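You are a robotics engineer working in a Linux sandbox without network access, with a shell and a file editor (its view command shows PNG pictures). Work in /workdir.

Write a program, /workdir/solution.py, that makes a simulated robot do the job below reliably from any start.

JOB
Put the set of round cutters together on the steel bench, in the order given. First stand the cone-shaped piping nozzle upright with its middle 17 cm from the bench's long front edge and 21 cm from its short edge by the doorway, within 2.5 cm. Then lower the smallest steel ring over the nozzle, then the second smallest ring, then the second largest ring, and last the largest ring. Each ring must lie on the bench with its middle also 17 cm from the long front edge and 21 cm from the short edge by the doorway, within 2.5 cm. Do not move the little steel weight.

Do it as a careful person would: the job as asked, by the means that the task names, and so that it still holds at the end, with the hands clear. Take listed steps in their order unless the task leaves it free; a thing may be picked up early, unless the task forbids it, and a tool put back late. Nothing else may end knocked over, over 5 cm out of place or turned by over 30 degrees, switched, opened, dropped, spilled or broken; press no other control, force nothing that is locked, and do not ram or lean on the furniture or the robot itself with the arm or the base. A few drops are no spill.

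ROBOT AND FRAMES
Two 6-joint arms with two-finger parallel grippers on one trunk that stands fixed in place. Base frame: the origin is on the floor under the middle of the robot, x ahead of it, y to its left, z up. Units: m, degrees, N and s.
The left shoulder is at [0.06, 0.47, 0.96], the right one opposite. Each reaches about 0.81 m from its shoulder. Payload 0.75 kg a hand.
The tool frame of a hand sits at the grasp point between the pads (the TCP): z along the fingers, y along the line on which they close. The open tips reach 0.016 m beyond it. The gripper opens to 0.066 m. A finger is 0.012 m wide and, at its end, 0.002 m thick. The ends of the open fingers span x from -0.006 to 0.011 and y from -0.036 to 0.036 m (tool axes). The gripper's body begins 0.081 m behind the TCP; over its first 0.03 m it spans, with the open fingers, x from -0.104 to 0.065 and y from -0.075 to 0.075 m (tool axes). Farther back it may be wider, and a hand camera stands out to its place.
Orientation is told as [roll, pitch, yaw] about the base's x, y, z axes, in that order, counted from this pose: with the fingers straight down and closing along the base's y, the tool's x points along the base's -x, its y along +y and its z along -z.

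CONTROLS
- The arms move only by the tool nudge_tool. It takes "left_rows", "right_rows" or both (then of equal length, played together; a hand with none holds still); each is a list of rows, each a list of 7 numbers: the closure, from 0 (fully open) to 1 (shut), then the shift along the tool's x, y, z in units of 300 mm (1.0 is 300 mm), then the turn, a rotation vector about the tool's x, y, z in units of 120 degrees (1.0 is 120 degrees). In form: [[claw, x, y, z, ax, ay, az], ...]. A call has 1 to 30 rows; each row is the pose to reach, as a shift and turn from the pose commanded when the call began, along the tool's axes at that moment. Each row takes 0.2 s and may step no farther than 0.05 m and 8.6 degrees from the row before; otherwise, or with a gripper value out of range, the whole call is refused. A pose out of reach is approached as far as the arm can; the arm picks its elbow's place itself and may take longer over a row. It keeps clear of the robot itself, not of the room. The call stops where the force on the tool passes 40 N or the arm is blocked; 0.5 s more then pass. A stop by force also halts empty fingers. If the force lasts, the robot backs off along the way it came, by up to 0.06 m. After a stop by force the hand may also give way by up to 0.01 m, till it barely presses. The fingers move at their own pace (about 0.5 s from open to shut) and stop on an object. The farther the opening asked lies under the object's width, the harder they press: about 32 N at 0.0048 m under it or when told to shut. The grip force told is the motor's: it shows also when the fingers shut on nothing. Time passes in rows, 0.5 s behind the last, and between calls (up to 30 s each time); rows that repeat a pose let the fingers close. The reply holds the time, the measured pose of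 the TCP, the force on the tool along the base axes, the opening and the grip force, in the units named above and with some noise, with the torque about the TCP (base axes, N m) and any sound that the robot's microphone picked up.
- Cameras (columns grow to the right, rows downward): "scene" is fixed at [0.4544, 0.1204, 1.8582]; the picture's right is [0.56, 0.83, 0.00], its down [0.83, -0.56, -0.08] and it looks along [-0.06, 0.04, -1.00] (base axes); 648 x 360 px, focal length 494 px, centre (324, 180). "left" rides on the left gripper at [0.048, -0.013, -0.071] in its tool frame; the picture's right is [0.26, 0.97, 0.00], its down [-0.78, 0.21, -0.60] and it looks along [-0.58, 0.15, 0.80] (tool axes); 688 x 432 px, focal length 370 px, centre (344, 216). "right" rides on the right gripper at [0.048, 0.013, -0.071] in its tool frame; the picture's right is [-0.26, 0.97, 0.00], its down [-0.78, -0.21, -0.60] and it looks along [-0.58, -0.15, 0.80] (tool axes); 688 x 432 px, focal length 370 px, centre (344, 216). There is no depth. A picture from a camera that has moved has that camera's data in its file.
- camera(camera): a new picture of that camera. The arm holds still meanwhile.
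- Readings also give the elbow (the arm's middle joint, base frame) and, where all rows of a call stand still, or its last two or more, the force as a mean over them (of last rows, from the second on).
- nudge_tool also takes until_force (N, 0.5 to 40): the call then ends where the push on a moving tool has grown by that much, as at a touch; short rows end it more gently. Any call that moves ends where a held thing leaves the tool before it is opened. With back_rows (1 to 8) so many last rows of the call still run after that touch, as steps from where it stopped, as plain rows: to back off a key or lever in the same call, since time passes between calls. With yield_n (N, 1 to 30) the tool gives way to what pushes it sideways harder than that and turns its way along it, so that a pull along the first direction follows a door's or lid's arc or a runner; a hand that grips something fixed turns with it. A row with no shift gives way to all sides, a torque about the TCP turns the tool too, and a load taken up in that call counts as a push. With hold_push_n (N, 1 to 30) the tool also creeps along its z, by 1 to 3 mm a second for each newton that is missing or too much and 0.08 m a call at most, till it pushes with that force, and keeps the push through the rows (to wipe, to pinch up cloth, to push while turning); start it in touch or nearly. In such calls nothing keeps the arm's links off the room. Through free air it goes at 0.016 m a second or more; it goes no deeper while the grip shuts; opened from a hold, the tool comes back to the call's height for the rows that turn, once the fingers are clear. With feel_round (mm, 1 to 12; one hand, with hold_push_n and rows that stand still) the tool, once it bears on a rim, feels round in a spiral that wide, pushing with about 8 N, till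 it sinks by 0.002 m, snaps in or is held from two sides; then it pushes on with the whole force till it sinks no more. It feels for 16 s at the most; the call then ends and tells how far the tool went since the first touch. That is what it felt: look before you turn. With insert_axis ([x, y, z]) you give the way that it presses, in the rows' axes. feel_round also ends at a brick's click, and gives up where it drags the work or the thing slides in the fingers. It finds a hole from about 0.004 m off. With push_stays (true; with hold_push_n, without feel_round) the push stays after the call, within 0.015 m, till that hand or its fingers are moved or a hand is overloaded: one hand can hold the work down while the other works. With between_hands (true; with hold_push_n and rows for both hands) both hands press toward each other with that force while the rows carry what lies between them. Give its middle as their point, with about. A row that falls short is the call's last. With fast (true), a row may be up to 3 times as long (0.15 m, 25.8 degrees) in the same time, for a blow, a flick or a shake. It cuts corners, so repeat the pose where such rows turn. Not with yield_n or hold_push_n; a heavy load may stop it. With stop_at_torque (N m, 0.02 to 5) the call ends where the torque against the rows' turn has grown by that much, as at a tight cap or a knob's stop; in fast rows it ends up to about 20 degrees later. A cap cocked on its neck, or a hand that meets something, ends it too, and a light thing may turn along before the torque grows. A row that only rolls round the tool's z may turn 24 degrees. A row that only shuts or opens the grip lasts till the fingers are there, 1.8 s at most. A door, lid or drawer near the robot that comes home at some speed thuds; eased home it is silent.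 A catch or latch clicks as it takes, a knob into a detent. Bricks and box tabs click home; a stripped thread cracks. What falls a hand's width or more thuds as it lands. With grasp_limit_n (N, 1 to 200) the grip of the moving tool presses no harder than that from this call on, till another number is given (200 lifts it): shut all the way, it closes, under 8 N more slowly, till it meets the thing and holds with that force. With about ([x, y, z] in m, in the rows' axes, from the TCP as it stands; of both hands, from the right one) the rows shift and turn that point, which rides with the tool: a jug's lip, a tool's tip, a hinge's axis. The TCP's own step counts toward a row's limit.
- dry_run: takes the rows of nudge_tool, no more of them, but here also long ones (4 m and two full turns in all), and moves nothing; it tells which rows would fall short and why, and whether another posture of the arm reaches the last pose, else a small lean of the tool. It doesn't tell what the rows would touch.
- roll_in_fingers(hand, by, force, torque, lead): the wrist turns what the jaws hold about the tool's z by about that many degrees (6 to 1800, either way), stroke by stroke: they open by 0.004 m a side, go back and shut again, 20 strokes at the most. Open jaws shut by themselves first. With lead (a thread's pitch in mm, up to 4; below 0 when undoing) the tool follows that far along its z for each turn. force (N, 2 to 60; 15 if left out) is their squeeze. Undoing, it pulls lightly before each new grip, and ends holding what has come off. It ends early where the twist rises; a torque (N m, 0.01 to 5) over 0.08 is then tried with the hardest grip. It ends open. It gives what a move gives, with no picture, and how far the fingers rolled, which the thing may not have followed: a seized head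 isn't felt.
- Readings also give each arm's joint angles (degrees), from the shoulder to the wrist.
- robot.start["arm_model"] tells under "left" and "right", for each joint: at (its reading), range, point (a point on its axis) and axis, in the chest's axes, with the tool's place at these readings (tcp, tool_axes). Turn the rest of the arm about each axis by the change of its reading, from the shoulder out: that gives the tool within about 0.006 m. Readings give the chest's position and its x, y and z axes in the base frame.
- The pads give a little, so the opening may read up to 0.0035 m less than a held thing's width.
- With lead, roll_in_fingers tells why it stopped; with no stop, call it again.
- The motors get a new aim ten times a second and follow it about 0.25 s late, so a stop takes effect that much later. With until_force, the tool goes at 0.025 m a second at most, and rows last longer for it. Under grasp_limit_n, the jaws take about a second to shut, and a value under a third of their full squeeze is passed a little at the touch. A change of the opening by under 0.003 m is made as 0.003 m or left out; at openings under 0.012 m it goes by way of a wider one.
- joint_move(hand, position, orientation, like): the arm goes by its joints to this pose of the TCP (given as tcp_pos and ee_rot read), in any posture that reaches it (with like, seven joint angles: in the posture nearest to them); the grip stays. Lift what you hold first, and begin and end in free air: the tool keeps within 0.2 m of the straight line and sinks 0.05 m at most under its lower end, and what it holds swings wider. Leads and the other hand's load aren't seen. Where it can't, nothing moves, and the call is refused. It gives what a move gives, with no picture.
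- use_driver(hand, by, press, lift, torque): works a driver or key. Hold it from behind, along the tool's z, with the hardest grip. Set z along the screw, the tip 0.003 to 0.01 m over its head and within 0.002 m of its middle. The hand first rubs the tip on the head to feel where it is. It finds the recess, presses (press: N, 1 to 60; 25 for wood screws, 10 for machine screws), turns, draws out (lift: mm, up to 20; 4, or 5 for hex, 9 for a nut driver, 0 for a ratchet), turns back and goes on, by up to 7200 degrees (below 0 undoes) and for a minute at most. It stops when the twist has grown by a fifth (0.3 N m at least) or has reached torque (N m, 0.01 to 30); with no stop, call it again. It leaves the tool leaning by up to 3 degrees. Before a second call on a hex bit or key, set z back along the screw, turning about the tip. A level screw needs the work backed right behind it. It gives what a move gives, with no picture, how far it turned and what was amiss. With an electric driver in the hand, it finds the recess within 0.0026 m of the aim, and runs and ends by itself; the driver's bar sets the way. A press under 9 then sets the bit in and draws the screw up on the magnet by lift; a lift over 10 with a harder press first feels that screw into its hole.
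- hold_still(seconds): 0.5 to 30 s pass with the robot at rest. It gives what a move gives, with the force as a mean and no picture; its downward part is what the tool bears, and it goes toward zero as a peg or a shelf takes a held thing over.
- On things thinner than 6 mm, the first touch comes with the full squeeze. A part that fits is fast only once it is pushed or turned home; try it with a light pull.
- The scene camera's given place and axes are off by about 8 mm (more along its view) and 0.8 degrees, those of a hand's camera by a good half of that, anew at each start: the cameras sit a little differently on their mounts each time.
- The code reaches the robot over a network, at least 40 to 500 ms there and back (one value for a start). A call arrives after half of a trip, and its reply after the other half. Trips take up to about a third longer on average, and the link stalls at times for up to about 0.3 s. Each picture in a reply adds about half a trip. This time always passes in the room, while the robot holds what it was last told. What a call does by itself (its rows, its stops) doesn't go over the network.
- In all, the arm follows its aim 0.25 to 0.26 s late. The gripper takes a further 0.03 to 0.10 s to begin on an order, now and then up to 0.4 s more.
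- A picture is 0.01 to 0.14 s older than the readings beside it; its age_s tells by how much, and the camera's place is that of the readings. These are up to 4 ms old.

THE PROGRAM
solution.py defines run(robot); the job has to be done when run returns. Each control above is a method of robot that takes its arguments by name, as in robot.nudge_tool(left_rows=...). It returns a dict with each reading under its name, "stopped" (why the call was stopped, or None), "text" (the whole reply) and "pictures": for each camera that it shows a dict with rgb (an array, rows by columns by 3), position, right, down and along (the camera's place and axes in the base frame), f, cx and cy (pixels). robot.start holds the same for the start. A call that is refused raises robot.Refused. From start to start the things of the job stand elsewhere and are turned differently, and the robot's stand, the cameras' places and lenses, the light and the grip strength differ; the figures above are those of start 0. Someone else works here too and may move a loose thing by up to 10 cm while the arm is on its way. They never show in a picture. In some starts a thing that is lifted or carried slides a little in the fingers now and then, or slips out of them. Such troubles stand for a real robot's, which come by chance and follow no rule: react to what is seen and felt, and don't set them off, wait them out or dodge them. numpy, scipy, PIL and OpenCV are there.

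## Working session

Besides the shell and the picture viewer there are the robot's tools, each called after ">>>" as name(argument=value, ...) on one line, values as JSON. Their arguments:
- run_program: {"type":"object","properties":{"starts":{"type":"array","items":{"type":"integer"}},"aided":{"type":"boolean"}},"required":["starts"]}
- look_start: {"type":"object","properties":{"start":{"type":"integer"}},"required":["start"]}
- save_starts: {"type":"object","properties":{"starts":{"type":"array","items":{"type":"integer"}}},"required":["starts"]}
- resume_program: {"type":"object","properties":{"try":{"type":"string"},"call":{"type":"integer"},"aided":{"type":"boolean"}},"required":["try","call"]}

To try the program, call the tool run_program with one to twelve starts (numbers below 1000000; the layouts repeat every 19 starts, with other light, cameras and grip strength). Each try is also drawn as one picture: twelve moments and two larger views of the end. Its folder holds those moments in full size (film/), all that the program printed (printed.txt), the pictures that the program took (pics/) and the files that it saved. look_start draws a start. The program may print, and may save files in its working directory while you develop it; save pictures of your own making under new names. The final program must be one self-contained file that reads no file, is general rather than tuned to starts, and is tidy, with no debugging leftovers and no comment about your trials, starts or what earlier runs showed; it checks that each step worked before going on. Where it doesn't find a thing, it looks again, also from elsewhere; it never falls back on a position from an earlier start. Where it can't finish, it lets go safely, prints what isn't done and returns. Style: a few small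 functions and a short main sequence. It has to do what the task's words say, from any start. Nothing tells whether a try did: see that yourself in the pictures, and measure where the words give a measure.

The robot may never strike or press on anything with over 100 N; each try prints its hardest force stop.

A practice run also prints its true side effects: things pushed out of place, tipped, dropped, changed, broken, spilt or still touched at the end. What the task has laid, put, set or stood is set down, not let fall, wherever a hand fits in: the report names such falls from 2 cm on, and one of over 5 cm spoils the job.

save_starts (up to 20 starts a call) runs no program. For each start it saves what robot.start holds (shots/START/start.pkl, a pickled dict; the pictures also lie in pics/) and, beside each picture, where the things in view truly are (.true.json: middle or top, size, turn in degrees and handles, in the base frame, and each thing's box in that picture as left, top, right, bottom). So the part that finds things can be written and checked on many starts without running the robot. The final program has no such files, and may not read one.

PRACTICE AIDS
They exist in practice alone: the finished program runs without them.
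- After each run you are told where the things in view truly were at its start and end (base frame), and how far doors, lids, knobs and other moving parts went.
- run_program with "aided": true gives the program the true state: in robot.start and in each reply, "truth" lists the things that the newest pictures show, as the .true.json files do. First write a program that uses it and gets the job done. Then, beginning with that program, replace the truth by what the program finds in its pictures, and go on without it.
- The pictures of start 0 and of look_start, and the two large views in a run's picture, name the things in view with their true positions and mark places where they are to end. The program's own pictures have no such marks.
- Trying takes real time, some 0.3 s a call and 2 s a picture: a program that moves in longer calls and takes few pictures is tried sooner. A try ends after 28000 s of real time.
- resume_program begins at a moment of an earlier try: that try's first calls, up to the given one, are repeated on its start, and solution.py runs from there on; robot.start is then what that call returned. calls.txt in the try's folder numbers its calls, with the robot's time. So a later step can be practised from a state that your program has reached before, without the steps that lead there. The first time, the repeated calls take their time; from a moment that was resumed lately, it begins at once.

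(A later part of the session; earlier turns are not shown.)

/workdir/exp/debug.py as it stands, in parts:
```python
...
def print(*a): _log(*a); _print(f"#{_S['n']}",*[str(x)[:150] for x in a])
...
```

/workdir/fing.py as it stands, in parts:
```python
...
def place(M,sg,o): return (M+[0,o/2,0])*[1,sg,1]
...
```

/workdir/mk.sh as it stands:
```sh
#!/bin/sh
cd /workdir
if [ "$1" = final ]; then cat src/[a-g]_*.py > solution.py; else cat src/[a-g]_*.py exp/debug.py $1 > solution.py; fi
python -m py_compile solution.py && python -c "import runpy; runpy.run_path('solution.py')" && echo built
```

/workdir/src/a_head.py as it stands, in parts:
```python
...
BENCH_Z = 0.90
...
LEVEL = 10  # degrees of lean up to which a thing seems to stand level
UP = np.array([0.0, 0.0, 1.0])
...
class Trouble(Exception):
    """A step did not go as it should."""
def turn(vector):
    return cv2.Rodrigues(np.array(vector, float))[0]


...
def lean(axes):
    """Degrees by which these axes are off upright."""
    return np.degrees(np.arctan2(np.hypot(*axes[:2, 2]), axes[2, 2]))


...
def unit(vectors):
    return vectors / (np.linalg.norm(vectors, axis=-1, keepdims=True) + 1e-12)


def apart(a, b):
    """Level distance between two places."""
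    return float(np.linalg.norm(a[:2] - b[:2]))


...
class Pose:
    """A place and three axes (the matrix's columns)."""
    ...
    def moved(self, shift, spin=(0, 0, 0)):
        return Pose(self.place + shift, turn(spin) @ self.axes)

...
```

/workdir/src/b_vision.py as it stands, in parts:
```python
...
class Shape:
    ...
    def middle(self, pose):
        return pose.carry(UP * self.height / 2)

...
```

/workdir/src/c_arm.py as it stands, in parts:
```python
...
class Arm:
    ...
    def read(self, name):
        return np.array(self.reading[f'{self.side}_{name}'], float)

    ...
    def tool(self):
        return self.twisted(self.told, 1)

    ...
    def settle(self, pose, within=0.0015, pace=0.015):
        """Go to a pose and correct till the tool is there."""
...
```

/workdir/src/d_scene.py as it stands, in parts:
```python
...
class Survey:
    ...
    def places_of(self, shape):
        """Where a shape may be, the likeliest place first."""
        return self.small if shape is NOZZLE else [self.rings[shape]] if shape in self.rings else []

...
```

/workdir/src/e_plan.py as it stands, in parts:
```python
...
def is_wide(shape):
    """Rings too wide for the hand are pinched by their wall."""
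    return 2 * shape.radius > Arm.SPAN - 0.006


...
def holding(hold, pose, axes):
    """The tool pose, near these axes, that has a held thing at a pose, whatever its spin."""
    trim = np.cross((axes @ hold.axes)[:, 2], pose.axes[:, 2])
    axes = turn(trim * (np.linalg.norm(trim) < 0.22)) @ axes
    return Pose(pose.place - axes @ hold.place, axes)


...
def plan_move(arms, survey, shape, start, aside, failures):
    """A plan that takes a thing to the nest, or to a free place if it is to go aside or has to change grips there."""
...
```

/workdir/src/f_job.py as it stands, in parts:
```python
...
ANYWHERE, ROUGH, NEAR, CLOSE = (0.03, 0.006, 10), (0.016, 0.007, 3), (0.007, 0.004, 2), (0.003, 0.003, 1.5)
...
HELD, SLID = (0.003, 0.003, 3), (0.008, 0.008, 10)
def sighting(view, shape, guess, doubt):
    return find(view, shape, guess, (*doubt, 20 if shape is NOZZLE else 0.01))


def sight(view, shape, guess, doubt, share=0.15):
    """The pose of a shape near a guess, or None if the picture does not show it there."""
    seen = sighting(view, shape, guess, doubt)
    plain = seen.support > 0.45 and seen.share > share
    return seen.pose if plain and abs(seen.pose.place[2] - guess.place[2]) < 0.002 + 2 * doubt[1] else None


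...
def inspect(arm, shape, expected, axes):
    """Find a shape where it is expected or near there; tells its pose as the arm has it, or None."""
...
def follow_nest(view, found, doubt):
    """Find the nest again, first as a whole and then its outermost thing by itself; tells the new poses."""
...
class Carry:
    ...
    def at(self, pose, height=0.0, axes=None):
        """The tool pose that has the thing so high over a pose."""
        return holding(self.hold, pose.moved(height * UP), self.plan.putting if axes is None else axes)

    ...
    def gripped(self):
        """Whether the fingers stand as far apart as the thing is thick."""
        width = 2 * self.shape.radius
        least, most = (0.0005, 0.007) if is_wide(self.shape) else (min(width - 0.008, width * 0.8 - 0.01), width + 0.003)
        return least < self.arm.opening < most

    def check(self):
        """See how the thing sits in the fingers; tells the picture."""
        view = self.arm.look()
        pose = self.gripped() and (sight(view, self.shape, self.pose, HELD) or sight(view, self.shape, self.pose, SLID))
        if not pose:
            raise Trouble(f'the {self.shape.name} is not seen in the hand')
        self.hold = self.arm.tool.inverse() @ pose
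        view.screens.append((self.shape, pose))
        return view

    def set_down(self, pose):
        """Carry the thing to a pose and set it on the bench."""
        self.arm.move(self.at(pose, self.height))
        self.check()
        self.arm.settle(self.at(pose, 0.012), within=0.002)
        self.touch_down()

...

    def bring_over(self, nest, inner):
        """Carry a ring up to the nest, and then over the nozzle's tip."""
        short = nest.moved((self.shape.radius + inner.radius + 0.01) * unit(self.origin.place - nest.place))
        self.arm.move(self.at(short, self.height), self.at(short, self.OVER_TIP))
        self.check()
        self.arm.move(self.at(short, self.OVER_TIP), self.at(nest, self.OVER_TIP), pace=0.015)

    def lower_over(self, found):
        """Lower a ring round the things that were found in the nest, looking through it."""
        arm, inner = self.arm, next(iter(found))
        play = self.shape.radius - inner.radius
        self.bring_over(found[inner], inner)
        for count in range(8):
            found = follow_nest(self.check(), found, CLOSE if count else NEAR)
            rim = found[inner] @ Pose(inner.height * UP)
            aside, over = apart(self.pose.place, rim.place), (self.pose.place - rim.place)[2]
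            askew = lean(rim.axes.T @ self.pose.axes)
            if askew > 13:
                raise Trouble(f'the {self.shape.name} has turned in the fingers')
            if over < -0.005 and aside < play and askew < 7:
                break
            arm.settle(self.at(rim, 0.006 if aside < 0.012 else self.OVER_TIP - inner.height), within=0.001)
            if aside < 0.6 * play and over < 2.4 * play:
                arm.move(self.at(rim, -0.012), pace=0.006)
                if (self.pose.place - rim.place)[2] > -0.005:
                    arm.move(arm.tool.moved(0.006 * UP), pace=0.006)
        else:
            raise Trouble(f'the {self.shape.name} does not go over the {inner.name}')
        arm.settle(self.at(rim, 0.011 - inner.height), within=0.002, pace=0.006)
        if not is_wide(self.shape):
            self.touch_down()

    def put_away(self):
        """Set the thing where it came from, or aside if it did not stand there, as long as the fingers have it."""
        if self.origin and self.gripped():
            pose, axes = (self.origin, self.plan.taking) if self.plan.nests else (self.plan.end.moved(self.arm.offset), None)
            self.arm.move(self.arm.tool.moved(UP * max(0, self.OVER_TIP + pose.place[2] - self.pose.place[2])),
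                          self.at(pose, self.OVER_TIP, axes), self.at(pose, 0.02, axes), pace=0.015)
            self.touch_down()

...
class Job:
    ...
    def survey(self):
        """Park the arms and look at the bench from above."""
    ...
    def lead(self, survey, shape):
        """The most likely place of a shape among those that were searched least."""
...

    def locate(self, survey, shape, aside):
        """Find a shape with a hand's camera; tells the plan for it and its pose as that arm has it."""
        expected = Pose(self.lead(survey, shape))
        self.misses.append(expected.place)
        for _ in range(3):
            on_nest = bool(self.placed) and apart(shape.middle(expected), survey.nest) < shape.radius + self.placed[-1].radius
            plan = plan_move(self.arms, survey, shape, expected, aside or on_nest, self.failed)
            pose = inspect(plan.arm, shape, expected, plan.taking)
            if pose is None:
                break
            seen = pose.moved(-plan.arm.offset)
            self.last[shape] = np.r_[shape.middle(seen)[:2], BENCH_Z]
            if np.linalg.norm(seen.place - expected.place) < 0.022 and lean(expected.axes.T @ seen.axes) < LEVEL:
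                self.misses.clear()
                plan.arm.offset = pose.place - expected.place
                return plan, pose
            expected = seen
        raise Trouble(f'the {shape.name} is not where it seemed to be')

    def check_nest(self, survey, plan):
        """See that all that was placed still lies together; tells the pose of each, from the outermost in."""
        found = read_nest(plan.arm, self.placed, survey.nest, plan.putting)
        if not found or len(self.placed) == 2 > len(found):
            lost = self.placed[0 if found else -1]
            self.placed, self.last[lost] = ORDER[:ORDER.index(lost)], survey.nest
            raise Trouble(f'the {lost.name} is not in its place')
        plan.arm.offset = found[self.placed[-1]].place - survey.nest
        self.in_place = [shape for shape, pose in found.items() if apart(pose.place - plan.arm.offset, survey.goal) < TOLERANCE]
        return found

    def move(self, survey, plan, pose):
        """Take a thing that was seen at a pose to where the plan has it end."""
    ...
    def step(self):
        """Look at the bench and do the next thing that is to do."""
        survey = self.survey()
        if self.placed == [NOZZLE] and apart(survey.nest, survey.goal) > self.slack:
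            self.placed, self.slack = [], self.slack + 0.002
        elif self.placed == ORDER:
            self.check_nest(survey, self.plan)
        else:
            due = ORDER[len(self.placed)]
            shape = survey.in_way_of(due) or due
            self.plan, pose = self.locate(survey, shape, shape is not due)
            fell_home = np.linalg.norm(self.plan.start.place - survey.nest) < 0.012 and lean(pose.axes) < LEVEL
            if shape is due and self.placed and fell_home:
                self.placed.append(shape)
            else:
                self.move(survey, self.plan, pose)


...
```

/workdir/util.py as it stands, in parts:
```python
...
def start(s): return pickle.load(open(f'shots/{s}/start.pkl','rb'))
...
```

```bash
cd /workdir && mkdir -p old/src4 && cp src/*.py old/src4/ && python - <<'EOF'
import re
p='src/f_job.py'; s=open(p).read()

s=s.replace('''def sight(view, shape, guess, doubt, share=0.15):
    """The pose of a shape near a guess, or None if the picture does not show it there."""
    seen = sighting(view, shape, guess, doubt)
    plain = seen.support > 0.45 and seen.share > share
''','''def sight(view, shape, guess, doubt, share=0.15, support=0.45):
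    """The pose of a shape near a guess, or None if the picture does not show it there."""
    seen = sighting(view, shape, guess, doubt)
    plain = seen.support > support and seen.share > share
''')

s=s.replace('''        pose = self.gripped() and (sight(view, self.shape, self.pose, HELD) or sight(view, self.shape, self.pose, SLID))
        if not pose:
''','''        poses = (sight(view, self.shape, self.pose, doubt, support=support)
                 for doubt, support in ((HELD, 0.45), (SLID, 0.45), (HELD, 0.3)))
        pose = self.gripped() and next(filter(None, poses), None)
        if not pose:
''')

a=s.index('    def set_down(self, pose):'); b=s.index('    def bring_over(')
s=s[:a]+'''    def sink(self, tool):
        """Go down to a tool pose in short steps; tells whether nothing bore the thing on the way."""
        stalls = 0
        while stalls < 2 and (left := self.arm.tool.place[2] - tool.place[2]) > 0.0025:
            self.arm.move(tool.moved(UP * max(0, left - 0.005)), pace=0.005)
            stalls += left - (self.arm.tool.place[2] - tool.place[2]) < 0.002
        return stalls < 2

    def touch_down(self):
        """Sink straight down till the bench bears the thing."""
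        if self.sink(self.arm.tool.moved(-0.04 * UP)):
            raise Trouble(f'the {self.shape.name} finds no support')

    def set_down(self, pose):
        """Carry the thing to a pose and set it on the bench."""
        self.arm.move(self.at(pose, self.height))
        self.check()
        self.arm.settle(self.at(pose, 0.016), within=0.002)
        self.touch_down()

'''+s[b:]

a=s.index('    def lower_over(self, found):'); b=s.index('    def put_away(')
s=s[:a]+'''    def lower_over(self, found):
        """Lower a ring round the things that were found in the nest, looking through it."""
        inner = next(iter(found))
        play = self.shape.radius - inner.radius
        self.bring_over(found[inner], inner)
        for count in range(10):
            found = follow_nest(self.check(), found, CLOSE if count else NEAR)
            rim = found[inner] @ Pose(inner.height * UP)
            aside, over = apart(self.pose.place, rim.place), (self.pose.place - rim.place)[2]
            askew = lean(rim.axes.T @ self.pose.axes)
            if askew > 13:
                raise Trouble(f'the {self.shape.name} has turned in the fingers')
            if over < -0.005 and aside < play and askew < 7:
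                self.sink(self.at(rim, 0.01 - inner.height))
                return is_wide(self.shape) or self.touch_down()
            if not (aside < 0.5 * play and over < 3 * play and self.sink(self.at(rim, -0.012))):
                self.arm.move(self.at(rim, self.OVER_TIP - inner.height), pace=0.015)
                self.sink(self.at(rim, 0.008))
        raise Trouble(f'the {self.shape.name} does not go over the {inner.name}')

'''+s[b:]
open(p,'w').write(s)
EOF
grep -n "touch_down\|sink" src/f_job.py; python - <<'EOF'
import pickle,numpy as np,glob
np.set_printoptions(precision=2,suppress=True,linewidth=200)
import re
# how do touch_down steps behave: free steps vs. stalls
for f in sorted(glob.glob('/workdir/runs/01[5-7]*/log.txt')):
    out=[]
    for l in open(f):
        m=re.search(r'touch_down z(\d+) err \[(.*?)\]',l)
        if m: out.append('%.1f'%float(m.group(2).split()[2]))
        elif out and 'let_go' in l: print(f.split('/')[-2],out); out=[]
EOF
```

```text
148:    def sink(self, tool):
156:    def touch_down(self):
158:        if self.sink(self.arm.tool.moved(-0.04 * UP)):
166:        self.touch_down()
188:                self.sink(self.at(rim, 0.01 - inner.height))
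189:                return is_wide(self.shape) or self.touch_down()
190:            if not (aside < 0.5 * play and over < 3 * play and self.sink(self.at(rim, -0.012))):
192:                self.sink(self.at(rim, 0.008))
201:            self.touch_down()
016_start0 ['1.6', '0.5', '4.8']
016_start0 ['-2.2', '-1.8', '0.3', '4.4']
016_start0 ['-0.5', '0.2', '0.9', '-2.2', '2.8', '4.6']
016_start0 ['-2.8', '1.5', '-2.4', '1.2', '4.7']
016_start0 ['-8.2', '1.5', '4.5']
016_start0 ['0.1', '-0.4', '-0.1', '-1.1', '3.8']
016_start0 ['-1.0', '4.9']
016_start0 ['-0.9', '0.4', '2.1', '4.9']
016_start0 ['-0.5', '3.9']
016_start0 ['0.8', '0.4', '4.9']
016_start11 ['-0.1', '-3.3', '4.6']
016_start11 ['-2.0', '-1.9', '2.1', '4.7']
016_start11 ['-1.6', '-0.4', '3.8']
016_start11 ['0.9', '0.9', '4.8']
016_start11 ['0.8', '-0.6', '4.1']
016_start11 ['-1.1', '0.0', '-2.1', '5.1']
016_start11 ['-1.0', '-2.0', '-1.7', '5.4']
016_start11 ['-0.2', '-1.6', '-0.5', '3.6']
017_start0 ['0.3', '-1.0', '2.7', '5.1']
017_start0 ['-0.3', '4.9']
017_start0 ['0.8', '0.6', '4.3']
017_start10 ['0.3', '-1.7', '3.7']
017_start10 ['-1.0', '3.9']
017_start10 ['2.2', '-0.5', '0.7', '4.2']
017_start10 ['1.5', '-2.1', '-1.7', '4.3']
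017_start10 ['1.2', '-0.6', '0.9', '-1.1', '3.8']
017_start2 ['5.3']
017_start2 ['-0.7', '0.0', '4.9']
017_start2 ['0.1', '0.9', '3.3']
017_start2 ['-0.1', '-0.2', '4.2']
017_start2 ['-1.6', '4.0']
017_start9 ['-1.1', '-1.2', '4.9']
017_start9 ['-0.8', '2.6', '4.0']
017_start9 ['-0.8', '0.3', '3.6']
```

```bash
cd /workdir && python - <<'EOF'
p='src/f_job.py'; s=open(p).read()
a=s.index('    def sink(self, tool):'); b=s.index('    def touch_down(')
s=s[:a]+'''    def sink(self, tool):
        """Go down to a tool pose in short steps; tells whether nothing bore the thing on the way."""
        left, before = self.arm.tool.place[2] - tool.place[2], np.inf
        while 0.0025 < left < before - 0.002:
            self.arm.move(tool.moved(UP * max(0, left - 0.005)), pace=0.005)
            left, before = self.arm.tool.place[2] - tool.place[2], left
        return left < 0.005

'''+s[b:]
s=s.replace('''                self.sink(self.at(rim, 0.01 - inner.height))
                return is_wide(self.shape) or self.touch_down()
            if not (aside < 0.5 * play and over < 3 * play and self.sink(self.at(rim, -0.012))):
                self.arm.move(self.at(rim, self.OVER_TIP - inner.height), pace=0.015)
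                self.sink(self.at(rim, 0.008))
        raise Trouble(f'the {self.shape.name} does not go over the {inner.name}')
''','''                break
            if not (aside < 0.7 * play and over < 3 * play and self.sink(self.at(rim, -0.012))):
                self.arm.move(self.at(rim, self.OVER_TIP - inner.height), pace=0.015)
                self.sink(self.at(rim, 0.008))
        else:
            raise Trouble(f'the {self.shape.name} does not go over the {inner.name}')
        self.sink(self.at(rim, 0.011 - inner.height))
        if not is_wide(self.shape):
            self.touch_down()
''')

a=s.index('    def locate(self'); b=s.index('    def check_nest(')
s=s[:a]+'''    def align(self, offset):
        """Take note of how far the arms' readings lie from what the picture from above tells."""
        for arm in self.arms:
            arm.offset = offset

    def locate(self, survey, shape, aside):
        """Find a shape with a hand's camera; tells the plan for it and its pose as that arm has it."""
        expected = Pose(self.lead(survey, shape))
        self.misses.append(expected.place)
        for _ in range(3):
            on_nest = bool(self.placed) and apart(shape.middle(expected), survey.nest) < shape.radius + self.placed[-1].radius
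            plan = plan_move(self.arms, survey, shape, expected, aside or on_nest, self.failed)
            pose = inspect(plan.arm, shape, expected, plan.taking)
            if pose is None:
                break
            seen = pose.moved(-plan.arm.offset)
            self.last[shape] = np.r_[shape.middle(seen)[:2], BENCH_Z]
            alike = lean(expected.axes.T @ seen.axes) < LEVEL
            surveyed = any(np.array_equal(expected.place, place) for place in survey.places_of(shape))
            if alike and surveyed and np.linalg.norm(pose.place - expected.place) < 0.055:
                self.misses.clear()
                self.align(pose.place - expected.place)
            if alike and np.linalg.norm(seen.place - expected.place) < 0.022:
                self.misses.clear()
                return plan, pose
            if not self.misses:
                break
            expected = seen
        raise Trouble(f'the {shape.name} is not where it seemed to be')

'''+s[b:]
s=s.replace('''        plan.arm.offset = found[self.placed[-1]].place - survey.nest
''','''        self.align(found[self.placed[-1]].place - survey.nest)
''')
s=s.replace('''            fell_home = np.linalg.norm(self.plan.start.place - survey.nest) < 0.012 and lean(pose.axes) < LEVEL
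''','''            fell_home = np.linalg.norm(pose.place - self.plan.arm.offset - survey.nest) < 0.012 and lean(pose.axes) < LEVEL
''')
open(p,'w').write(s)

p='src/e_plan.py'; s=open(p).read()
s=s.replace('''    trim = np.cross((axes @ hold.axes)[:, 2], pose.axes[:, 2])
    axes = turn(trim * (np.linalg.norm(trim) < 0.22)) @ axes
''','''    trim = np.cross((axes @ hold.axes)[:, 2], pose.axes[:, 2])
    axes = turn(unit(trim) * np.interp(np.linalg.norm(trim), (0.035, 0.22, 0.23), (0, 0.2, 0))) @ axes
''')
open(p,'w').write(s)
EOF
sed -n '/def locate/,/def check_nest/p' src/f_job.py
```

```text
    def locate(self, survey, shape, aside):
        """Find a shape with a hand's camera; tells the plan for it and its pose as that arm has it."""
        expected = Pose(self.lead(survey, shape))
        self.misses.append(expected.place)
        for _ in range(3):
            on_nest = bool(self.placed) and apart(shape.middle(expected), survey.nest) < shape.radius + self.placed[-1].radius
            plan = plan_move(self.arms, survey, shape, expected, aside or on_nest, self.failed)
            pose = inspect(plan.arm, shape, expected, plan.taking)
            if pose is None:
                break
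            seen = pose.moved(-plan.arm.offset)
            self.last[shape] = np.r_[shape.middle(seen)[:2], BENCH_Z]
            alike = lean(expected.axes.T @ seen.axes) < LEVEL
            surveyed = any(np.array_equal(expected.place, place) for place in survey.places_of(shape))
            if alike and surveyed and np.linalg.norm(pose.place - expected.place) < 0.055:
                self.misses.clear()
                self.align(pose.place - expected.place)
            if alike and np.linalg.norm(seen.place - expected.place) < 0.022:
                self.misses.clear()
                return plan, pose
            if not self.misses:
                break
            expected = seen
        raise Trouble(f'the {shape.name} is not where it seemed to be')

    def check_nest(self, survey, plan):
```

```bash
cd /workdir && python - <<'EOF'
p='src/f_job.py'; s=open(p).read()
a=s.index("            alike = lean(expected.axes.T"); b=s.index("        raise Trouble(f'the {shape.name} is not where it seemed to be')")
s=s[:a]+'''            alike = lean(expected.axes.T @ seen.axes) < LEVEL
            surveyed = any(np.array_equal(expected.place, place) for place in survey.places_of(shape))
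            if alike and np.linalg.norm(seen.place - expected.place) < 0.022:
                self.align(pose.place - expected.place if surveyed else plan.arm.offset)
                self.misses.clear()
                return plan, pose
            if alike and surveyed and not self.placed and np.linalg.norm(pose.place - expected.place) < 0.055:
                self.align(pose.place - expected.place)
                self.misses.clear()
                raise Trouble(f'the cameras differ on the place of the {shape.name}; looking again')
            expected = seen
'''+s[b:]
open(p,'w').write(s)
EOF
./mk.sh
```

```text
built
```

>>> run_program(starts=[2,5,14,6])

```text
start 2: the program ran to its end; ended at 670 s after 288 calls; force stops 0; side effects: none; picture: runs/018_start2/film.png
truly, at the start (base frame, m): star piping nozzle middle [0.601, 0.077, 0.921], turned -15.0 degrees; main bench top [1.02, -0.3, 0.9], turned -90.0 degrees; pastry ring middle [0.631, -0.129, 0.915], turned -41.0 degrees; pastry ring middle [0.37, -0.032, 0.915], turned -90.0 degrees; pastry ring middle [0.37, -0.152, 0.915], turned -90.0 degrees; pastry ring middle [0.305, -0.092, 0.915], turned -90.0 degrees; bench scraper middle [0.431, -0.258, 0.911], turned -100.0 degrees; dome bonbon mould middle [0.44, -0.462, 0.912], turned 180.0 degrees; mixing bowl middle [0.64, -0.312, 0.938], turned 180.0 degrees; test weight middle [0.7, -0.082, 0.913], turned -90.0 degrees
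truly, at the end (base frame, m): star piping nozzle middle [0.456, -0.067, 0.921], turned -13.0 degrees; main bench top [1.02, -0.3, 0.9], turned -90.0 degrees; pastry ring middle [0.459, -0.066, 0.915], turned -80.0 degrees; pastry ring middle [0.461, -0.066, 0.915], turned -80.0 degrees; pastry ring middle [0.462, -0.067, 0.915], turned -115.0 degrees; pastry ring middle [0.462, -0.066, 0.915], turned -112.0 degrees; dome bonbon mould middle [0.44, -0.462, 0.912], turned 180.0 degrees; pastry brush middle [0.33, -0.633, 1.325], turned 90.0 degrees; bench scraper middle [0.431, -0.258, 0.911], turned -100.0 degrees; rubber spatula middle [0.507, -0.611, 0.906], turned -176.0 degrees; turner middle [0.53, -0.633, 1.266], turned 90.0 degrees
#3 PLAN nozzle l +40/0 s2.1
#5 Trouble: the cameras differ on the place of the nozzle; looking again
#7 PLAN nozzle l +40/0 s2.8
#30 PLAN nozzle r +20/0 s0.4
#51 PLAN 44 mm  r -35/0 s3.3
#85 PLAN 54 mm  r -20/0 s0.8
#122 PLAN 64 mm  r -20/-1 s1.0
#154 PLAN 74 mm  r -20/-1 s0.8
#166 Trouble: the 74 mm ring is no longer where it was
#169 PLAN 74 mm  r -30/-1 s1.7
#248 Trouble: the 74 mm ring does not go over the 64 mm ring
#251 PLAN 74 mm  r -20/-1 s1.9
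#288 Done.
#288 real 2117 pics 52

start 5: the program ran to its end; ended at 810 s after 371 calls; force stops 3, the hardest at 40 N; side effects: none; picture: runs/018_start5/film.png
truly, at the start (base frame, m): star piping nozzle middle [0.685, 0.11, 0.921], turned 120.0 degrees; pastry ring middle [0.636, -0.023, 0.915], turned 1.0 degrees; pastry ring middle [0.484, -0.066, 0.915], turned 164.0 degrees; pastry ring middle [0.528, -0.146, 0.915], turned -45.0 degrees; pastry ring middle [0.44, -0.15, 0.915], turned -45.0 degrees; bench scraper middle [0.646, -0.178, 0.911], turned -55.0 degrees
truly, at the end (base frame, m): star piping nozzle middle [0.595, -0.075, 0.921], turned 120.0 degrees; pastry ring middle [0.601, -0.073, 0.915], turned 69.0 degrees; pastry ring middle [0.601, -0.073, 0.915], turned 145.0 degrees; pastry ring middle [0.602, -0.073, 0.915], turned -71.0 degrees; pastry ring middle [0.602, -0.074, 0.915], turned -57.0 degrees
#3 PLAN nozzle l +55/0 s6.5 ASIDE
#25 PLAN nozzle r +40/0 s3.4
#47 PLAN 44 mm  r +55/0 s8.1 ASIDE
#67 PLAN 44 mm  r -35/0 s3.0
#106 PLAN 54 mm  r -30/0 s7.9
#133 Trouble: the right arm stopped in row 4 (right hand): the force on the tool passed its limit at 40 N (the readings are from after the stop); the comma
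#136 PLAN 54 mm  r -30/0 s6.4
#169 Trouble: the right arm stopped in row 3 (right hand): the force on the tool passed its limit at 40 N (the readings are from after the stop); the comma
#172 PLAN 54 mm  r -30/0 s6.9
#196 Trouble: the right arm stopped in row 4 (right hand): the force on the tool passed its limit at 40 N (the readings are from after the stop); the comma
#200 PLAN 54 mm  r -35/0 s7.8
#236 PLAN 64 mm  r -40/1 s4.1
#270 Trouble: the nest is not seen through the ring in the hand
#273 PLAN 64 mm  r -40/1 s4.9
#285 Trouble: the 64 mm ring is no longer where it was
#288 PLAN 64 mm  r -40/-1 s3.8
#325 PLAN 74 mm  r -40/-1 s2.4
#371 Done.
#371 real 2692 pics 67

start 14: the program ran to its end; ended at 444 s after 224 calls; force stops 0; side effects: none; picture: runs/018_start14/film.png
truly, at the start (base frame, m): star piping nozzle middle [0.693, 0.102, 0.921], turned 112.0 degrees; main bench top [1.07, -0.25, 0.9], turned -90.0 degrees; pastry ring middle [0.662, -0.124, 0.915], turned -73.0 degrees; pastry ring middle [0.437, -0.015, 0.915], turned -164.0 degrees; pastry ring middle [0.42, -0.11, 0.915], turned -90.0 degrees; pastry ring middle [0.33, -0.067, 0.915], turned 5.0 degrees; bench scraper middle [0.481, -0.216, 0.911], turned -100.0 degrees; dome bonbon mould middle [0.49, -0.42, 0.912], turned 180.0 degrees
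truly, at the end (base frame, m): star piping nozzle middle [0.514, -0.021, 0.921], turned 80.0 degrees; main bench top [1.07, -0.25, 0.9], turned -90.0 degrees; pastry ring middle [0.515, -0.021, 0.915], turned -62.0 degrees; pastry ring middle [0.516, -0.022, 0.915], turned -164.0 degrees; pastry ring middle [0.516, -0.024, 0.915], turned -127.0 degrees; pastry ring middle [0.518, -0.024, 0.915], turned -16.0 degrees; dome bonbon mould middle [0.49, -0.42, 0.912], turned 180.0 degrees; bench scraper middle [0.481, -0.216, 0.911], turned -100.0 degrees; rubber spatula middle [0.557, -0.569, 0.906], turned -176.0 degrees
#3 PLAN nozzle l +55/0 s12.0
#26 PLAN nozzle r +35/0 s3.8
#49 PLAN 44 mm  r +50/0 s6.7 ASIDE
#58 Trouble: the 44 mm ring is no longer where it was
#60 PLAN 44 mm  r -30/0 s9.1
#100 PLAN 54 mm  l -40/0 s2.4
#134 PLAN 64 mm  r -30/-1 s2.0
#165 PLAN 74 mm  r -35/-1 s1.7
#224 Done.
#224 real 1474 pics 41

start 6: the program ran to its end; ended at 368 s after 176 calls; force stops 0; side effects: none; picture: runs/018_start6/film.png
truly, at the start (base frame, m): star piping nozzle middle [0.594, 0.023, 0.921], turned -39.0 degrees; pastry ring middle [0.522, -0.103, 0.915], turned 144.0 degrees; pastry ring middle [0.434, -0.031, 0.915], turned 10.0 degrees; pastry ring middle [0.42, -0.124, 0.915], turned -90.0 degrees; pastry ring middle [0.355, -0.064, 0.915], turned -90.0 degrees; bench scraper middle [0.481, -0.23, 0.911], turned -100.0 degrees; dome bonbon mould middle [0.49, -0.434, 0.912], turned -180.0 degrees; mixing bowl middle [0.69, -0.284, 0.938], turned -180.0 degrees
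truly, at the end (base frame, m): star piping nozzle middle [0.501, -0.025, 0.921], turned -70.0 degrees; pastry ring middle [0.503, -0.021, 0.915], turned 134.0 degrees; pastry ring middle [0.502, -0.021, 0.915], turned 39.0 degrees; pastry ring middle [0.502, -0.021, 0.915], turned -125.0 degrees; pastry ring middle [0.502, -0.02, 0.915], turned -102.0 degrees; dome bonbon mould middle [0.49, -0.434, 0.912], turned -180.0 degrees; bench scraper middle [0.481, -0.23, 0.911], turned -100.0 degrees; rubber spatula middle [0.557, -0.583, 0.906], turned -176.0 degrees; turner middle [0.58, -0.582, 1.266], turned 90.0 degrees
#3 PLAN nozzle l +50/0 s6.7
#24 PLAN 44 mm  r -30/0 s2.1
#58 PLAN 54 mm  r -25/0 s5.9
#96 PLAN 64 mm  r -30/-1 s1.7
#138 PLAN 74 mm  r -30/-1 s1.5
#176 Done.
#176 real 1231 pics 32
```

```bash
cd /workdir && sed -n '/PLAN 54/,/PLAN 64/p' runs/018_start5/log.txt | cut -c1-260 | head -120
```

```text
PLAN 54 mm  r -30/0 s7.9
    [480. -62. 900.] [588. -74.] offset [ 8.6 -1.9 -2.5] twist [-2.9 -1.5  0. ]
 #107 r inspect z105 err [ 0.   0.1 -1.7] 0.3 F [ 4 -1  7] o66.0
   pic16 54 mm ring sup 0.86 share 1.00 d [-3.  -3.5  2.4] [-2.   0.1 -0. ] lean 2 inspect
 #109 r read_nest z108 err [ 0.8 -0.8 -2.7] 0.2 F [12 -2  7] o66.0
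   pic17 Nest44 sup 0.86 share 1.00 d [4.  2.1 1.2] [ 1.2 -0.9  0. ] lean 1 read_nest
   pic17 nozzle sup 0.48 share 1.00 d [ 0.5 -1.5 -0.1] [-0.2 -0.3 12.4] lean 1 read_nest
 #112 r take z65 err [-0.6 -1.1  1.7] 0.5 F [ 4 -2  7] o66.0
 #113 r take z52 err [-0.1  0.1 -3.9] 0.3 F [-20   1  -1] o66.0
   pic18 54 mm ring sup 0.78 share 1.00 d [ 0.  -0.1 -0. ] [ 0.  -0.3 -0. ] lean 0 take
 #115 r take z26 err [-0.3 -0.4  0.1] 0.4 F [-20   2   0] o66.0
 #117 r take z66 err [-0.2  0.8 -3.3] 0.1 F [-2 -1 -9] o50.8
 #118 r bring_over z83 err [-3.1 -0.1 -1.1] 0.6 F [  0  -1 -10] o50.8
   pic19 54 mm ring sup 0.69 share 0.89 d [1.2 0.9 0.3] [-0.  -0.8  0. ] lean 1 check
 #120 r bring_over z83 err [-1.4  1.7  4.9] 0.6 F [5 0 4] o50.8
   pic20 54 mm ring sup 0.80 share 0.89 d [-0.4  0.  -3. ] [0.  0.7 0. ] lean 1 check
   pic20 Nest44+no sup 0.67 share 1.00 d [-0.9  0.2 -0.5] [ 0.1 -0.2 -0. ] lean 2 follow_nest
      foot [-0.8  1.1 28.6] askew 1.3
   pic20 Nest44 sup 0.79 share 1.00 d [ 0.  -0.   0.2] [ 0. -0.  0.] lean 2 follow_nest
      foot [-0.8  1.2 28.4] askew 1.3
 #122 r lower_over z86 err [-2.8 -0.8 -5.8] 1.2 F [6 1 3] o50.8
 #123 r sink z75 err [-1.2 -0.5 -0.1] 0.4 F [22 -2  1] o50.8
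 #124 r sink z70 err [ 0.9  0.9 -1.6] 0.2 F [38 -3  4] o50.8
   pic21 54 mm ring sup 0.80 share 0.89 d [0.5 0.1 2.6] [ 0.  -0.4 -0. ] lean 1 check
   pic21 Nest44+no sup 0.67 share 1.00 d [-0.5 -0.3 -0.6] [-0.  0.  0.] lean 2 follow_nest
      foot [ 1.1  1.7 11.7] askew 1.4
   pic21 Nest44 sup 0.81 share 1.00 d [ 0.  -0.   0.1] [0. 0. 0.] lean 2 follow_nest
      foot [ 1.1  1.7 11.6] askew 1.4
   STOP in move stopped in row 4 (right hand): the force on the tool passed its limit at 40 N (the readings are from after the stop); the commanded pose is now the measured one [ 0.  -0.8 -0.2]
 #127 r put_away z47 err [ 1.1 -1.4 17.2] 1.9 F [ 4 -1  7] o50.6
 #128 r sink z59 err [0.1 1.  1.3] 0.3 F [ 9 -1  4] o50.6
 #129 r sink z55 err [-0.4  0.6 -0.2] 0.1 F [12 -2  5] o50.6
 #130 r sink z50 err [1.3 0.2 4.9] 0.7 F [8 0 5] o50.6
 #132 r let_go z97 err [-0.7 -0.3 14.8] 1.9 F [ 8 -1 -5] o65.6
Trouble: the right arm stopped in row 4 (right hand): the force on the tool passed its limit at 40 N (the readings are from after the stop); the commanded pose is now the measured one
 #134 r park z190 err [-4.  -0.1  5.7] 2.3 F [10  2  5] o65.6
   joint_move right None [5.5, -33.6, 0.0, 114.5, 0.3, 99.3, -0.4]
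SURVEY goal [583.3 -73.7] nest off [ 4.7 -0.3] {'54': [474, -44], '64': [524, -142], '74': [436, -146]} [[706, 140]] t 1098 call 136
PLAN 54 mm  r -30/0 s6.4
    [474. -44. 900.] [588. -74.] offset [9.7 0.2 1.8] twist [-1.4 -2.9  0. ]
 #137 r inspect z110 err [ 1.3  2.1 -4.9] 0.5 F [ 2 -1  6] o65.6
   pic22 54 mm ring sup 0.88 share 1.00 d [-2.1 -1.2 -1.1] [ 0.6 -0.2 -0. ] lean 1 inspect
 #139 r read_nest z108 err [-1.6 -2.  -1.3] 0.5 F [-30   0  -7] o65.6
   pic23 Nest44 sup 0.88 share 1.00 d [2.4 1.5 0.8] [ 0.7 -0.6 -0. ] lean 1 read_nest
   pic23 nozzle sup 0.75 share 1.00 d [ 0.4 -1.5 -0.1] [-0.3 -0.3 26.1] lean 1 read_nest
 #142 r take z65 err [-1.8 -1.4 -0.8] 0.4 F [-20   1  -2] o65.6
 #143 r take z52 err [0.4 0.6 1. ] 0.2 F [-20   2  -2] o65.6
   pic24 54 mm ring sup 0.82 share 1.00 d [-0.1 -0.3 -0.3] [ 0.1 -0.1 -0. ] lean 0 take
 #145 r take z26 err [-0.1  0.  -0.2] 0.3 F [-21   1   0] o65.6
 #147 r take z66 err [-1.3 -0.4 -2.5] 0.3 F [-1  0 -9] o52.6
 #148 r bring_over z82 err [1.9 0.  2.5] 0.6 F [-28   1  -7] o52.6
   pic25 54 mm ring sup 0.67 share 0.89 d [-0.3  1.2 -0.3] [0.  0.1 0. ] lean 0 check
 #150 r bring_over z83 err [-0.3 -0.5  4.6] 0.4 F [-4  1  2] o52.6
   pic26 54 mm ring sup 0.80 share 0.89 d [ 0.4  0.1 -0.3] [0.1 0.  0. ] lean 0 check
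   pic26 Nest44+no sup 0.82 share 1.00 d [-1.3  0.3 -0.7] [0.2 0.  0. ] lean 1 follow_nest
      foot [ 2.2 -0.2 31. ] askew 1.1
   pic26 Nest44 sup 0.84 share 1.00 d [-0.  -0.   0.1] [-0.  0. -0.] lean 1 follow_nest
      foot [ 2.2 -0.1 30.9] askew 1.1
 #152 r lower_over z83 err [ 0.9 -0.9  0.8] 0.3 F [-2 -1 -9] o52.6
 #153 r sink z79 err [1.2 0.3 3.7] 0.4 F [32 -2  3] o52.6
   pic27 54 mm ring sup 0.82 share 0.89 d [-0.1  0.4  0. ] [-0.  -0.1  0. ] lean 0 check
   pic27 Nest44+no sup 0.77 share 1.00 d [-0.4  0.3 -0.5] [-0.   0.1  0. ] lean 1 follow_nest
      foot [ 1.   1.1 26. ] askew 1.0
   pic27 Nest44 sup 0.79 share 1.00 d [0.  0.  0.2] [-0. -0. -0.] lean 1 follow_nest
      foot [ 1.   1.1 25.8] askew 1.0
 #155 r lower_over z83 err [-0.3 -0.4 19.1] 1.6 F [-3 -1 -8] o52.6
 #156 r sink z97 err [-2.6 -0.5 -1.9] 0.4 F [-8 -1  1] o52.6
 #157 r sink z90 err [-0.1  0.1 -1.7] 0.3 F [ 8 -1 -5] o52.6
 #158 r sink z83 err [ 0.8 -0.1  2.8] 0.5 F [33 -3  3] o52.6
 #159 r sink z81 err [-0.   0.6  1. ] 0.3 F [36 -1  4] o52.6
 #160 r sink z77 err [-0.4  0.5 -0.5] 0.1 F [27 -1  2] o52.6
 #161 r sink z72 err [-0.4  0.1 -1.8] 0.2 F [-4  2 -9] o52.6
   STOP in move stopped in row 3 (right hand): the force on the tool passed its limit at 40 N (the readings are from after the stop); the commanded pose is now the measured one [0.5 1.1 0.4]
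 #163 r put_away z46 err [-1.7  0.4 17.6] 2.0 F [ 3 -1  6] o52.6
 #164 r sink z59 err [-2.   0.7 -2.6] 0.3 F [ 7 -2  1] o52.6
 #165 r sink z51 err [-1.1  0.1  1.8] 0.3 F [11 -1  4] o52.6
 #166 r sink z48 err [-0.6 -0.3  4.3] 0.4 F [-13   1  -3] o52.6
 #168 r let_go z95 err [-3.1  0.3 14.8] 1.8 F [23 -2  2] o66.0
Trouble: the right arm stopped in row 3 (right hand): the force on the tool passed its limit at 40 N (the readings are from after the stop); the commanded pose is now the measured one
 #170 r park z190 err [-8.1 -1.4  4.8] 1.9 F [10  2  6] o66.0
   joint_move right None [5.7, -33.8, 0.0, 114.5, 0.3, 99.3, -0.3]
SURVEY goal [583.3 -73.7] nest off [ 4.7 -0.3] {'54': [492, -30], '64': [524, -142], '74': [436, -146]} [[706, 140]] t 1356 call 172
PLAN 54 mm  r -30/0 s6.9
    [492. -30. 900.] [588. -74.] offset [ 9.6 -0.4  1.3] twist [-1.7 -2.3  0. ]
 #174 r inspect z109 err [ 1.2  2.4 -6.7] 0.7 F [-17   1  -2] o66.0
   pic28 54 mm ring sup 0.89 share 1.00 d [-1.5  0.9 -0.5] [ 0.8 -0.7  0. ] lean 1 inspect
 #176 r read_nest z108 err [-0.8 -1.4  1.5] 0.2 F [-23   0  -4] o66.0
   pic29 Nest44 sup 0.87 share 1.00 d [ 1.2 -0.3  0.4] [0.3 0.1 0. ] lean 0 read_nest
   pic29 nozzle sup 0.66 share 1.00 d [ 0.1 -1.7 -0.1] [ -0.1   0.1 -21.1] lean 0 read_nest
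 #179 r take z65 err [-1.4 -2.   0.3] 0.1 F [-20   0  -2] o66.0
 #180 r take z52 err [ 0.3  1.3 -0.2] 0.2 F [-19   0  -1] o66.0
   pic30 54 mm ring sup 0.82 share 1.00 d [-0.1 -0.1 -0.6] [0.1 0.1 0. ] lean 0 take
 #182 r take z26 err [-0.5  1.3 -0.1] 0.3 F [-22   1  -1] o66.0
 #184 r take z66 err [-0.1  0.8  0.6] 0.2 F [ 0  0 -8] o50.9
 #185 r bring_over z82 err [-1.  -0.5 -1.7] 0.1 F [-25   1  -7] o50.9
   pic31 54 mm ring sup 0.68 share 0.88 d [-1.2  1.7 -0.2] [-0.1  0.1  0. ] lean 0 check
 #187 r bring_over z83 err [ 0.2  0.1 -1. ] 0.4 F [-32   2  -7] o50.9
   pic32 54 mm ring sup 0.81 share 0.88 d [-0.1  0.5  0.2] [ 0.   0.1 -0. ] lean 1 check
   pic32 Nest44+no sup 0.74 share 1.00 d [-0.4  0.5 -0.1] [-0.1 -0.   0. ] lean 0 follow_nest
      foot [ 0.4  0.2 25.2] askew 0.8
   pic32 Nest44 sup 0.78 share 1.00 d [-0.  -0.   0.2] [-0. -0.  0.] lean 0 follow_nest
      foot [ 0.4  0.2 25.1] askew 0.8
 #189 r lower_over z83 err [ 0.3 -0.8 -4.2] 0.3 F [38 -1  6] o50.9
   STOP in move stopped in row 4 (right hand): the force on the tool passed its limit at 40 N (the readings are from after the stop); the commanded pose is now the measured one [-8.5 -4.9 -2.2]
 #191 r put_away z46 err [ 1.   0.1 18.1] 1.9 F [4 0 7] o50.9
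 #192 r sink z59 err [0.1 0.  0.1] 0.3 F [13 -1  4] o50.9
 #193 r sink z54 err [ 0.9 -0.7  5.1] 0.6 F [-2 -1  2] o50.9
 #195 r let_go z101 err [-1.   2.4 13.4] 1.5 F [23 -2  2] o65.9
Trouble: the right arm stopped in row 4 (right hand): the force on the tool passed its limit at 40 N (the readings are from after the stop); the commanded pose is now the measured one
 #198 r park z190 err [-5.4 -3.   3.1] 2.1 F [11  2  4] o65.9
   joint_move right None [5.4, -33.9, 0.0, 114.7, 0.3, 99.1, -0.7]
SURVEY goal [583.3 -73.7] nest off [ 4.7 -0.3] {'64': [524, -142], '74': [436, -146], '54': [516, -12]} [[706, 140]] t 1549 call 200
PLAN 54 mm  r -35/0 s7.8
    [516. -12. 900.] [588. -74.] offset [ 8.  -1.3  0.9] twist [-1.8 -1.2  0. ]
 #202 r inspect z107 err [-1.4  2.8 -6.8] 0.9 F [-22   0  -4] o65.9
   pic33 54 mm ring sup 0.87 share 1.00 d [-1.5 -1.5 -0.7] [0.5 0.4 0. ] lean 1 inspect
 #204 r read_nest z106 err [-2.7 -0.  -1.3] 0.2 F [-26   1  -6] o65.9
   pic34 Nest44 sup 0.84 share 1.00 d [-0.2  0.7  0.4] [-0.3  0.3 -0. ] lean 0 read_nest
   pic34 nozzle sup 0.74 share 1.00 d [ 0.1 -1.8 -0.1] [ -0.2  -0.1 -24.8] lean 0 read_nest
 #207 r take z62 err [-1.1 -3.3  0.8] 0.3 F [-19   1  -1] o65.9
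```

```bash
cd /workdir && sed -n '/PLAN 74 mm  r -30/,/Trouble/p' runs/018_start2/log.txt | cut -c1-200 | grep -v "Nest64+" | head -150
```

```text
PLAN 74 mm  r -30/-1 s1.7
    [ 288. -162.  900.] [438. -72.] offset [18.2 13.8  4.5] twist [-1.9  1.7  0. ]
 #170 r inspect z112 err [ 1.3 -0.9  0.1] 0.3 F [ 0 -1  7] o65.9
   pic30 74 mm ring sup 0.92 share 1.00 d [ 3.  -3.   0.7] [-0.4 -0.4  0. ] lean 1 inspect
 #172 r read_nest z113 err [-1.3 -1.   0.2] 0.5 F [-8  0  1] o65.9
   pic31 Nest64 sup 0.89 share 1.00 d [-0.9  0.5 -0.1] [-0.1  0.  -0. ] lean 0 read_nest
   pic31 Nest54 sup 0.92 share 1.00 d [-0.6 -0.6  0.4] [ 0.  0. -0.] lean 0 read_nest
   pic31 Nest44 sup 0.93 share 1.00 d [ 0.5 -0.   0.5] [ 0.  0. -0.] lean 0 read_nest
   pic31 nozzle sup 0.78 share 1.00 d [-3.6 -1.8 -0.2] [-0.   0.  -2.9] lean 0 read_nest
 #175 r take z78 err [ 0.2 -0.6  0.1] 0.2 F [-1 -2  6] o28.0
 #176 r take z65 err [0.8 0.1 1.4] 0.3 F [ 1 -2  7] o28.0
   pic32 74 mm ring sup 0.72 share 0.50 d [-0.  -1.7 -0.5] [-0.1 -0.1  0. ] lean 0 take
 #178 r take z39 err [ 0.7 -0.6 -1.4] 0.2 F [ 1 -1  7] o28.0
 #180 r take z77 err [-2.2  0.2 -0.5] 0.3 F [ 5 -1 -7] o4.3
 #181 r bring_over z93 err [-1.2  1.5  0.6] 0.3 F [  0   0 -10] o4.3
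   pic33 74 mm ring sup 0.62 share 0.42 d [-2.9 -0.5  0.4] [-0.1  0.1 -0. ] lean 0 check
 #183 r bring_over z93 err [-0.4 -1.   1.2] 0.2 F [-19   3  -4] o4.3
   pic34 74 mm ring sup 0.83 share 0.42 d [-0.3 -0.2 -0.5] [ 0.  -0.3  0. ] lean 0 check
      foot [ 1.6 -0.1 26.8] askew 0.3
   pic34 Nest64 sup 0.91 share 0.51 d [-0.1 -0.1  0.2] [-0. -0.  0.] lean 0 follow_nest
      foot [ 1.7 -0.1 26.6] askew 0.3
 #185 r lower_over z94 err [-1.9 -0.3 -6.3] 1.0 F [3 0 5] o4.3
 #186 r sink z83 err [-0.2  0.4  0.5] 0.3 F [ 3 -2  6] o4.3
 #187 r sink z78 err [ 0.1  1.8 -0.3] 0.2 F [2 0 6] o4.3
   pic35 74 mm ring sup 0.84 share 0.41 d [ 0.  -0.2  0.1] [ 0.1  0.2 -0. ] lean 0 check
      foot [-2.   1.6 10.3] askew 0.3
   pic35 Nest64 sup 0.86 share 0.54 d [ 0.1 -0.  -0. ] [-0.  0.  0.] lean 0 follow_nest
      foot [-2.1  1.7 10.3] askew 0.3
 #189 r sink z73 err [0.6 0.8 0.1] 0.3 F [4 1 6] o4.3
 #190 r sink z68 err [-0.4 -1.5 -0.3] 0.3 F [3 0 6] o4.3
 #191 r sink z63 err [ 0.9 -0.7  5. ] 0.6 F [ 2 -2 10] o4.3
 #192 r lower_over z93 err [-1.4  0.2 -1.2] 0.3 F [-1 -1 -9] o4.3
 #193 r sink z87 err [0.6 1.6 1.5] 0.2 F [ 2 -2  6] o4.3
 #194 r sink z84 err [-0.3  1.6 -0.5] 0.1 F [4 0 6] o4.3
 #195 r sink z78 err [-0.1  0.1  0. ] 0.1 F [3 0 6] o4.3
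 #196 r sink z75 err [ 0.  -0.  -0.2] 0.1 F [4 1 7] o4.3
   pic36 74 mm ring sup 0.83 share 0.43 d [ 0.4  0.3 -0.2] [-0.1  0.2 -0. ] lean 0 check
      foot [0.2 0.  8. ] askew 0.4
   pic36 Nest64 sup 0.77 share 0.54 d [-0.5 -0.   0.3] [-0.  0. -0.] lean 0 follow_nest
      foot [0.6 0.  7.7] askew 0.4
 #198 r sink z70 err [0.8 0.9 0.1] 0.4 F [ 3 -2  5] o4.3
 #199 r sink z65 err [0.  2.5 0.2] 0.6 F [-1  0  4] o4.5
 #200 r sink z60 err [0.6 1.3 3.2] 0.6 F [8 0 9] o4.5
 #201 r lower_over z94 err [-2.  -1.5 -0.8] 0.1 F [-1  1 -9] o4.5
 #202 r sink z88 err [0.  0.6 1.4] 0.3 F [ 3 -1  6] o4.5
 #203 r sink z84 err [ 0.3  0.5 -1.3] 0.3 F [ 2 -1  8] o4.5
 #204 r sink z78 err [ 0.1  0.3 -1.5] 0.3 F [4 0 6] o4.5
   pic37 74 mm ring sup 0.90 share 0.42 d [-0.4 -1.6  1.3] [-3.4  0.1  0. ] lean 4 check
      foot [-1.4 -0.9 13.8] askew 3.4
   pic37 Nest64 sup 0.82 share 0.52 d [-0.7 -1.   0.5] [-0. -0.  0.] lean 0 follow_nest
      foot [-0.7  0.1 13.3] askew 3.4
 #206 r sink z71 err [-0.2 -0.6  0.9] 0.1 F [20 -2  0] o4.5
 #207 r sink z67 err [ 0.3 -0.5  0.9] 0.5 F [0 0 5] o4.5
 #208 r sink z63 err [ 0.7 -0.1  3.4] 0.7 F [-9  0  3] o4.5
 #209 r lower_over z89 err [-3.  -0.2 -2.2] 0.4 F [  0   0 -10] o4.5
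 #210 r sink z82 err [0.8 0.4 4.5] 0.5 F [-17   3  -2] o4.5
   pic38 74 mm ring sup 0.86 share 0.42 d [-0.1  0.2 -0.1] [ 0.   0.3 -0. ] lean 2 check
      foot [ 0.4  2.1 24.1] askew 1.4
   pic38 Nest64 sup 0.83 share 0.48 d [ 0.1 -0.8  0. ] [ 0.  0. -0.] lean 0 follow_nest
      foot [ 0.3  2.9 24. ] askew 1.4
 #212 r lower_over z89 err [-0.1 -0.3 -0.9] 0.3 F [-10   1  -1] o4.5
 #213 r sink z83 err [-0.7 -0.  -1. ] 0.2 F [1 1 5] o4.5
 #214 r sink z77 err [-0.8 -0.4 -1.7] 0.3 F [ 3 -1  6] o4.5
 #215 r sink z71 err [-0.4 -0.4 -1.3] 0.4 F [ 3 -1  6] o4.5
   pic39 74 mm ring sup 0.89 share 0.42 d [-0.3 -0.2  0.1] [ 0.1  0.4 -0. ] lean 2 check
      foot [-0.9 -1.3  6.2] askew 2.1
   pic39 Nest64 sup 0.73 share 0.52 d [-0.2 -0.8  0.3] [ 0. -0.  0.] lean 0 follow_nest
      foot [-0.7 -0.5  5.9] askew 2.1
 #217 r sink z64 err [0.5 0.9 2.7] 0.4 F [ 4 -2 10] o4.5
 #218 r sink z62 err [1.9 0.9 4.8] 0.9 F [ 6  0 14] o4.5
 #219 r lower_over z89 err [-2.5  0.1 -1.1] 0.4 F [ -1   0 -10] o4.5
 #220 r sink z83 err [-0.  -1.1  0.9] 0.4 F [3 1 4] o4.5
 #221 r sink z79 err [-1.2 -1.1 -1.3] 0.3 F [3 0 6] o4.5
 #222 r sink z73 err [-0.9 -1.1 -2.4] 0.3 F [ 3 -1  5] o4.5
   pic40 74 mm ring sup 0.90 share 0.42 d [-0.1  0.1 -0.5] [-0.   0.1 -0. ] lean 2 check
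      foot [ 0.5 -1.4  5.6] askew 1.0
   pic40 Nest64 sup 0.75 share 0.52 d [-0.5 -0.4  1.4] [-0. -0.  0.] lean 1 follow_nest
      foot [ 1.  -1.   4.3] askew 1.0
 #224 r sink z65 err [-0.4 -0.5  2.7] 0.6 F [-12   0   4] o4.5
 #225 r sink z63 err [0.2 0.2 4.8] 0.5 F [-8  0  6] o4.5
 #226 r lower_over z92 err [-3.8  0.4 -0.3] 0.5 F [ 0  1 -9] o4.5
 #227 r sink z87 err [ 0.8 -0.3  4.4] 0.7 F [-12   1  -1] o4.5
   pic41 74 mm ring sup 0.86 share 0.42 d [ 0.6 -0.   0.9] [ 0.3 -0.6  0. ] lean 2 check
      foot [ 2.5  0.2 24.6] askew 1.3
   pic41 Nest64 sup 0.91 share 0.49 d [ 0.4  0.3 -0.4] [ 0.  0. -0.] lean 1 follow_nest
      foot [ 2.1 -0.  25. ] askew 1.3
 #229 r lower_over z92 err [ 0.4 -1.5 -1.3] 0.6 F [-15   1  -4] o4.5
 #230 r sink z86 err [-1.2  0.7 -3.6] 0.2 F [ 4 -2  5] o4.5
 #231 r sink z77 err [-0.3  0.3 -3.6] 0.5 F [2 0 6] o4.5
   pic42 74 mm ring sup 0.89 share 0.42 d [-0.3  0.4 -0.7] [ 0. -0.  0.] lean 4 check
      foot [-1.4 -0.2  7.7] askew 2.2
   pic42 Nest64 sup 0.73 share 0.56 d [-0.   0.   0.1] [ 0.  0. -0.] lean 1 follow_nest
      foot [-1.3 -0.2  7.5] askew 2.2
 #233 r sink z69 err [-0.6  0.4 -0.9] 0.2 F [3 1 6] o4.5
 #234 r sink z63 err [-0.3 -0.4  2.3] 0.5 F [4 0 7] o4.5
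 #235 r sink z60 err [-0.1 -0.7  1.3] 0.2 F [-8  1  6] o4.5
 #236 r sink z56 err [1.1 1.2 0. ] 0.5 F [4 0 9] o4.8
   pic43 74 mm ring sup 0.81 share 0.37 d [ 2.9 -0.  -1.1] [-3.6 -8.3  0.4] lean 10 check
      foot [ 1.9  2.2 -8.6] askew 9.9
   pic43 Nest64 sup 0.84 share 0.56 d [2.3 1.7 1.7] [-0.  0. -0.] lean 1 follow_nest
      foot [ -0.4   0.6 -10.4] askew 9.9
 #238 r put_away z62 err [ 0.4  1.4 -0.2] 0.4 F [-1 -1  6] o4.3
 #239 r sink z56 err [ 0.5 -1.   1.1] 0.4 F [1 0 7] o4.3
 #240 r sink z52 err [ 0.4 -0.9 -0.7] 0.3 F [1 0 6] o4.3
 #241 r sink z47 err [ 0.7 -0.6  0.5] 0.3 F [ 1 -1  6] o4.3
 #242 r sink z42 err [ 0.2 -0.7  1. ] 0.5 F [3 0 8] o4.3
 #243 r sink z38 err [ 1.7 -0.8  0.9] 0.6 F [1 2 8] o4.5
 #244 r sink z34 err [0.7 0.5 1.8] 0.5 F [ 2 -1  9] o4.6
 #245 r sink z31 err [2.1 0.6 4.4] 1.0 F [-3  4 11] o4.6
 #247 r let_go z71 err [-1.2 -0.3  1.9] 0.3 F [ 6  0 -6] o13.8
Trouble: the 74 mm ring does not go over the 64 mm ring
```

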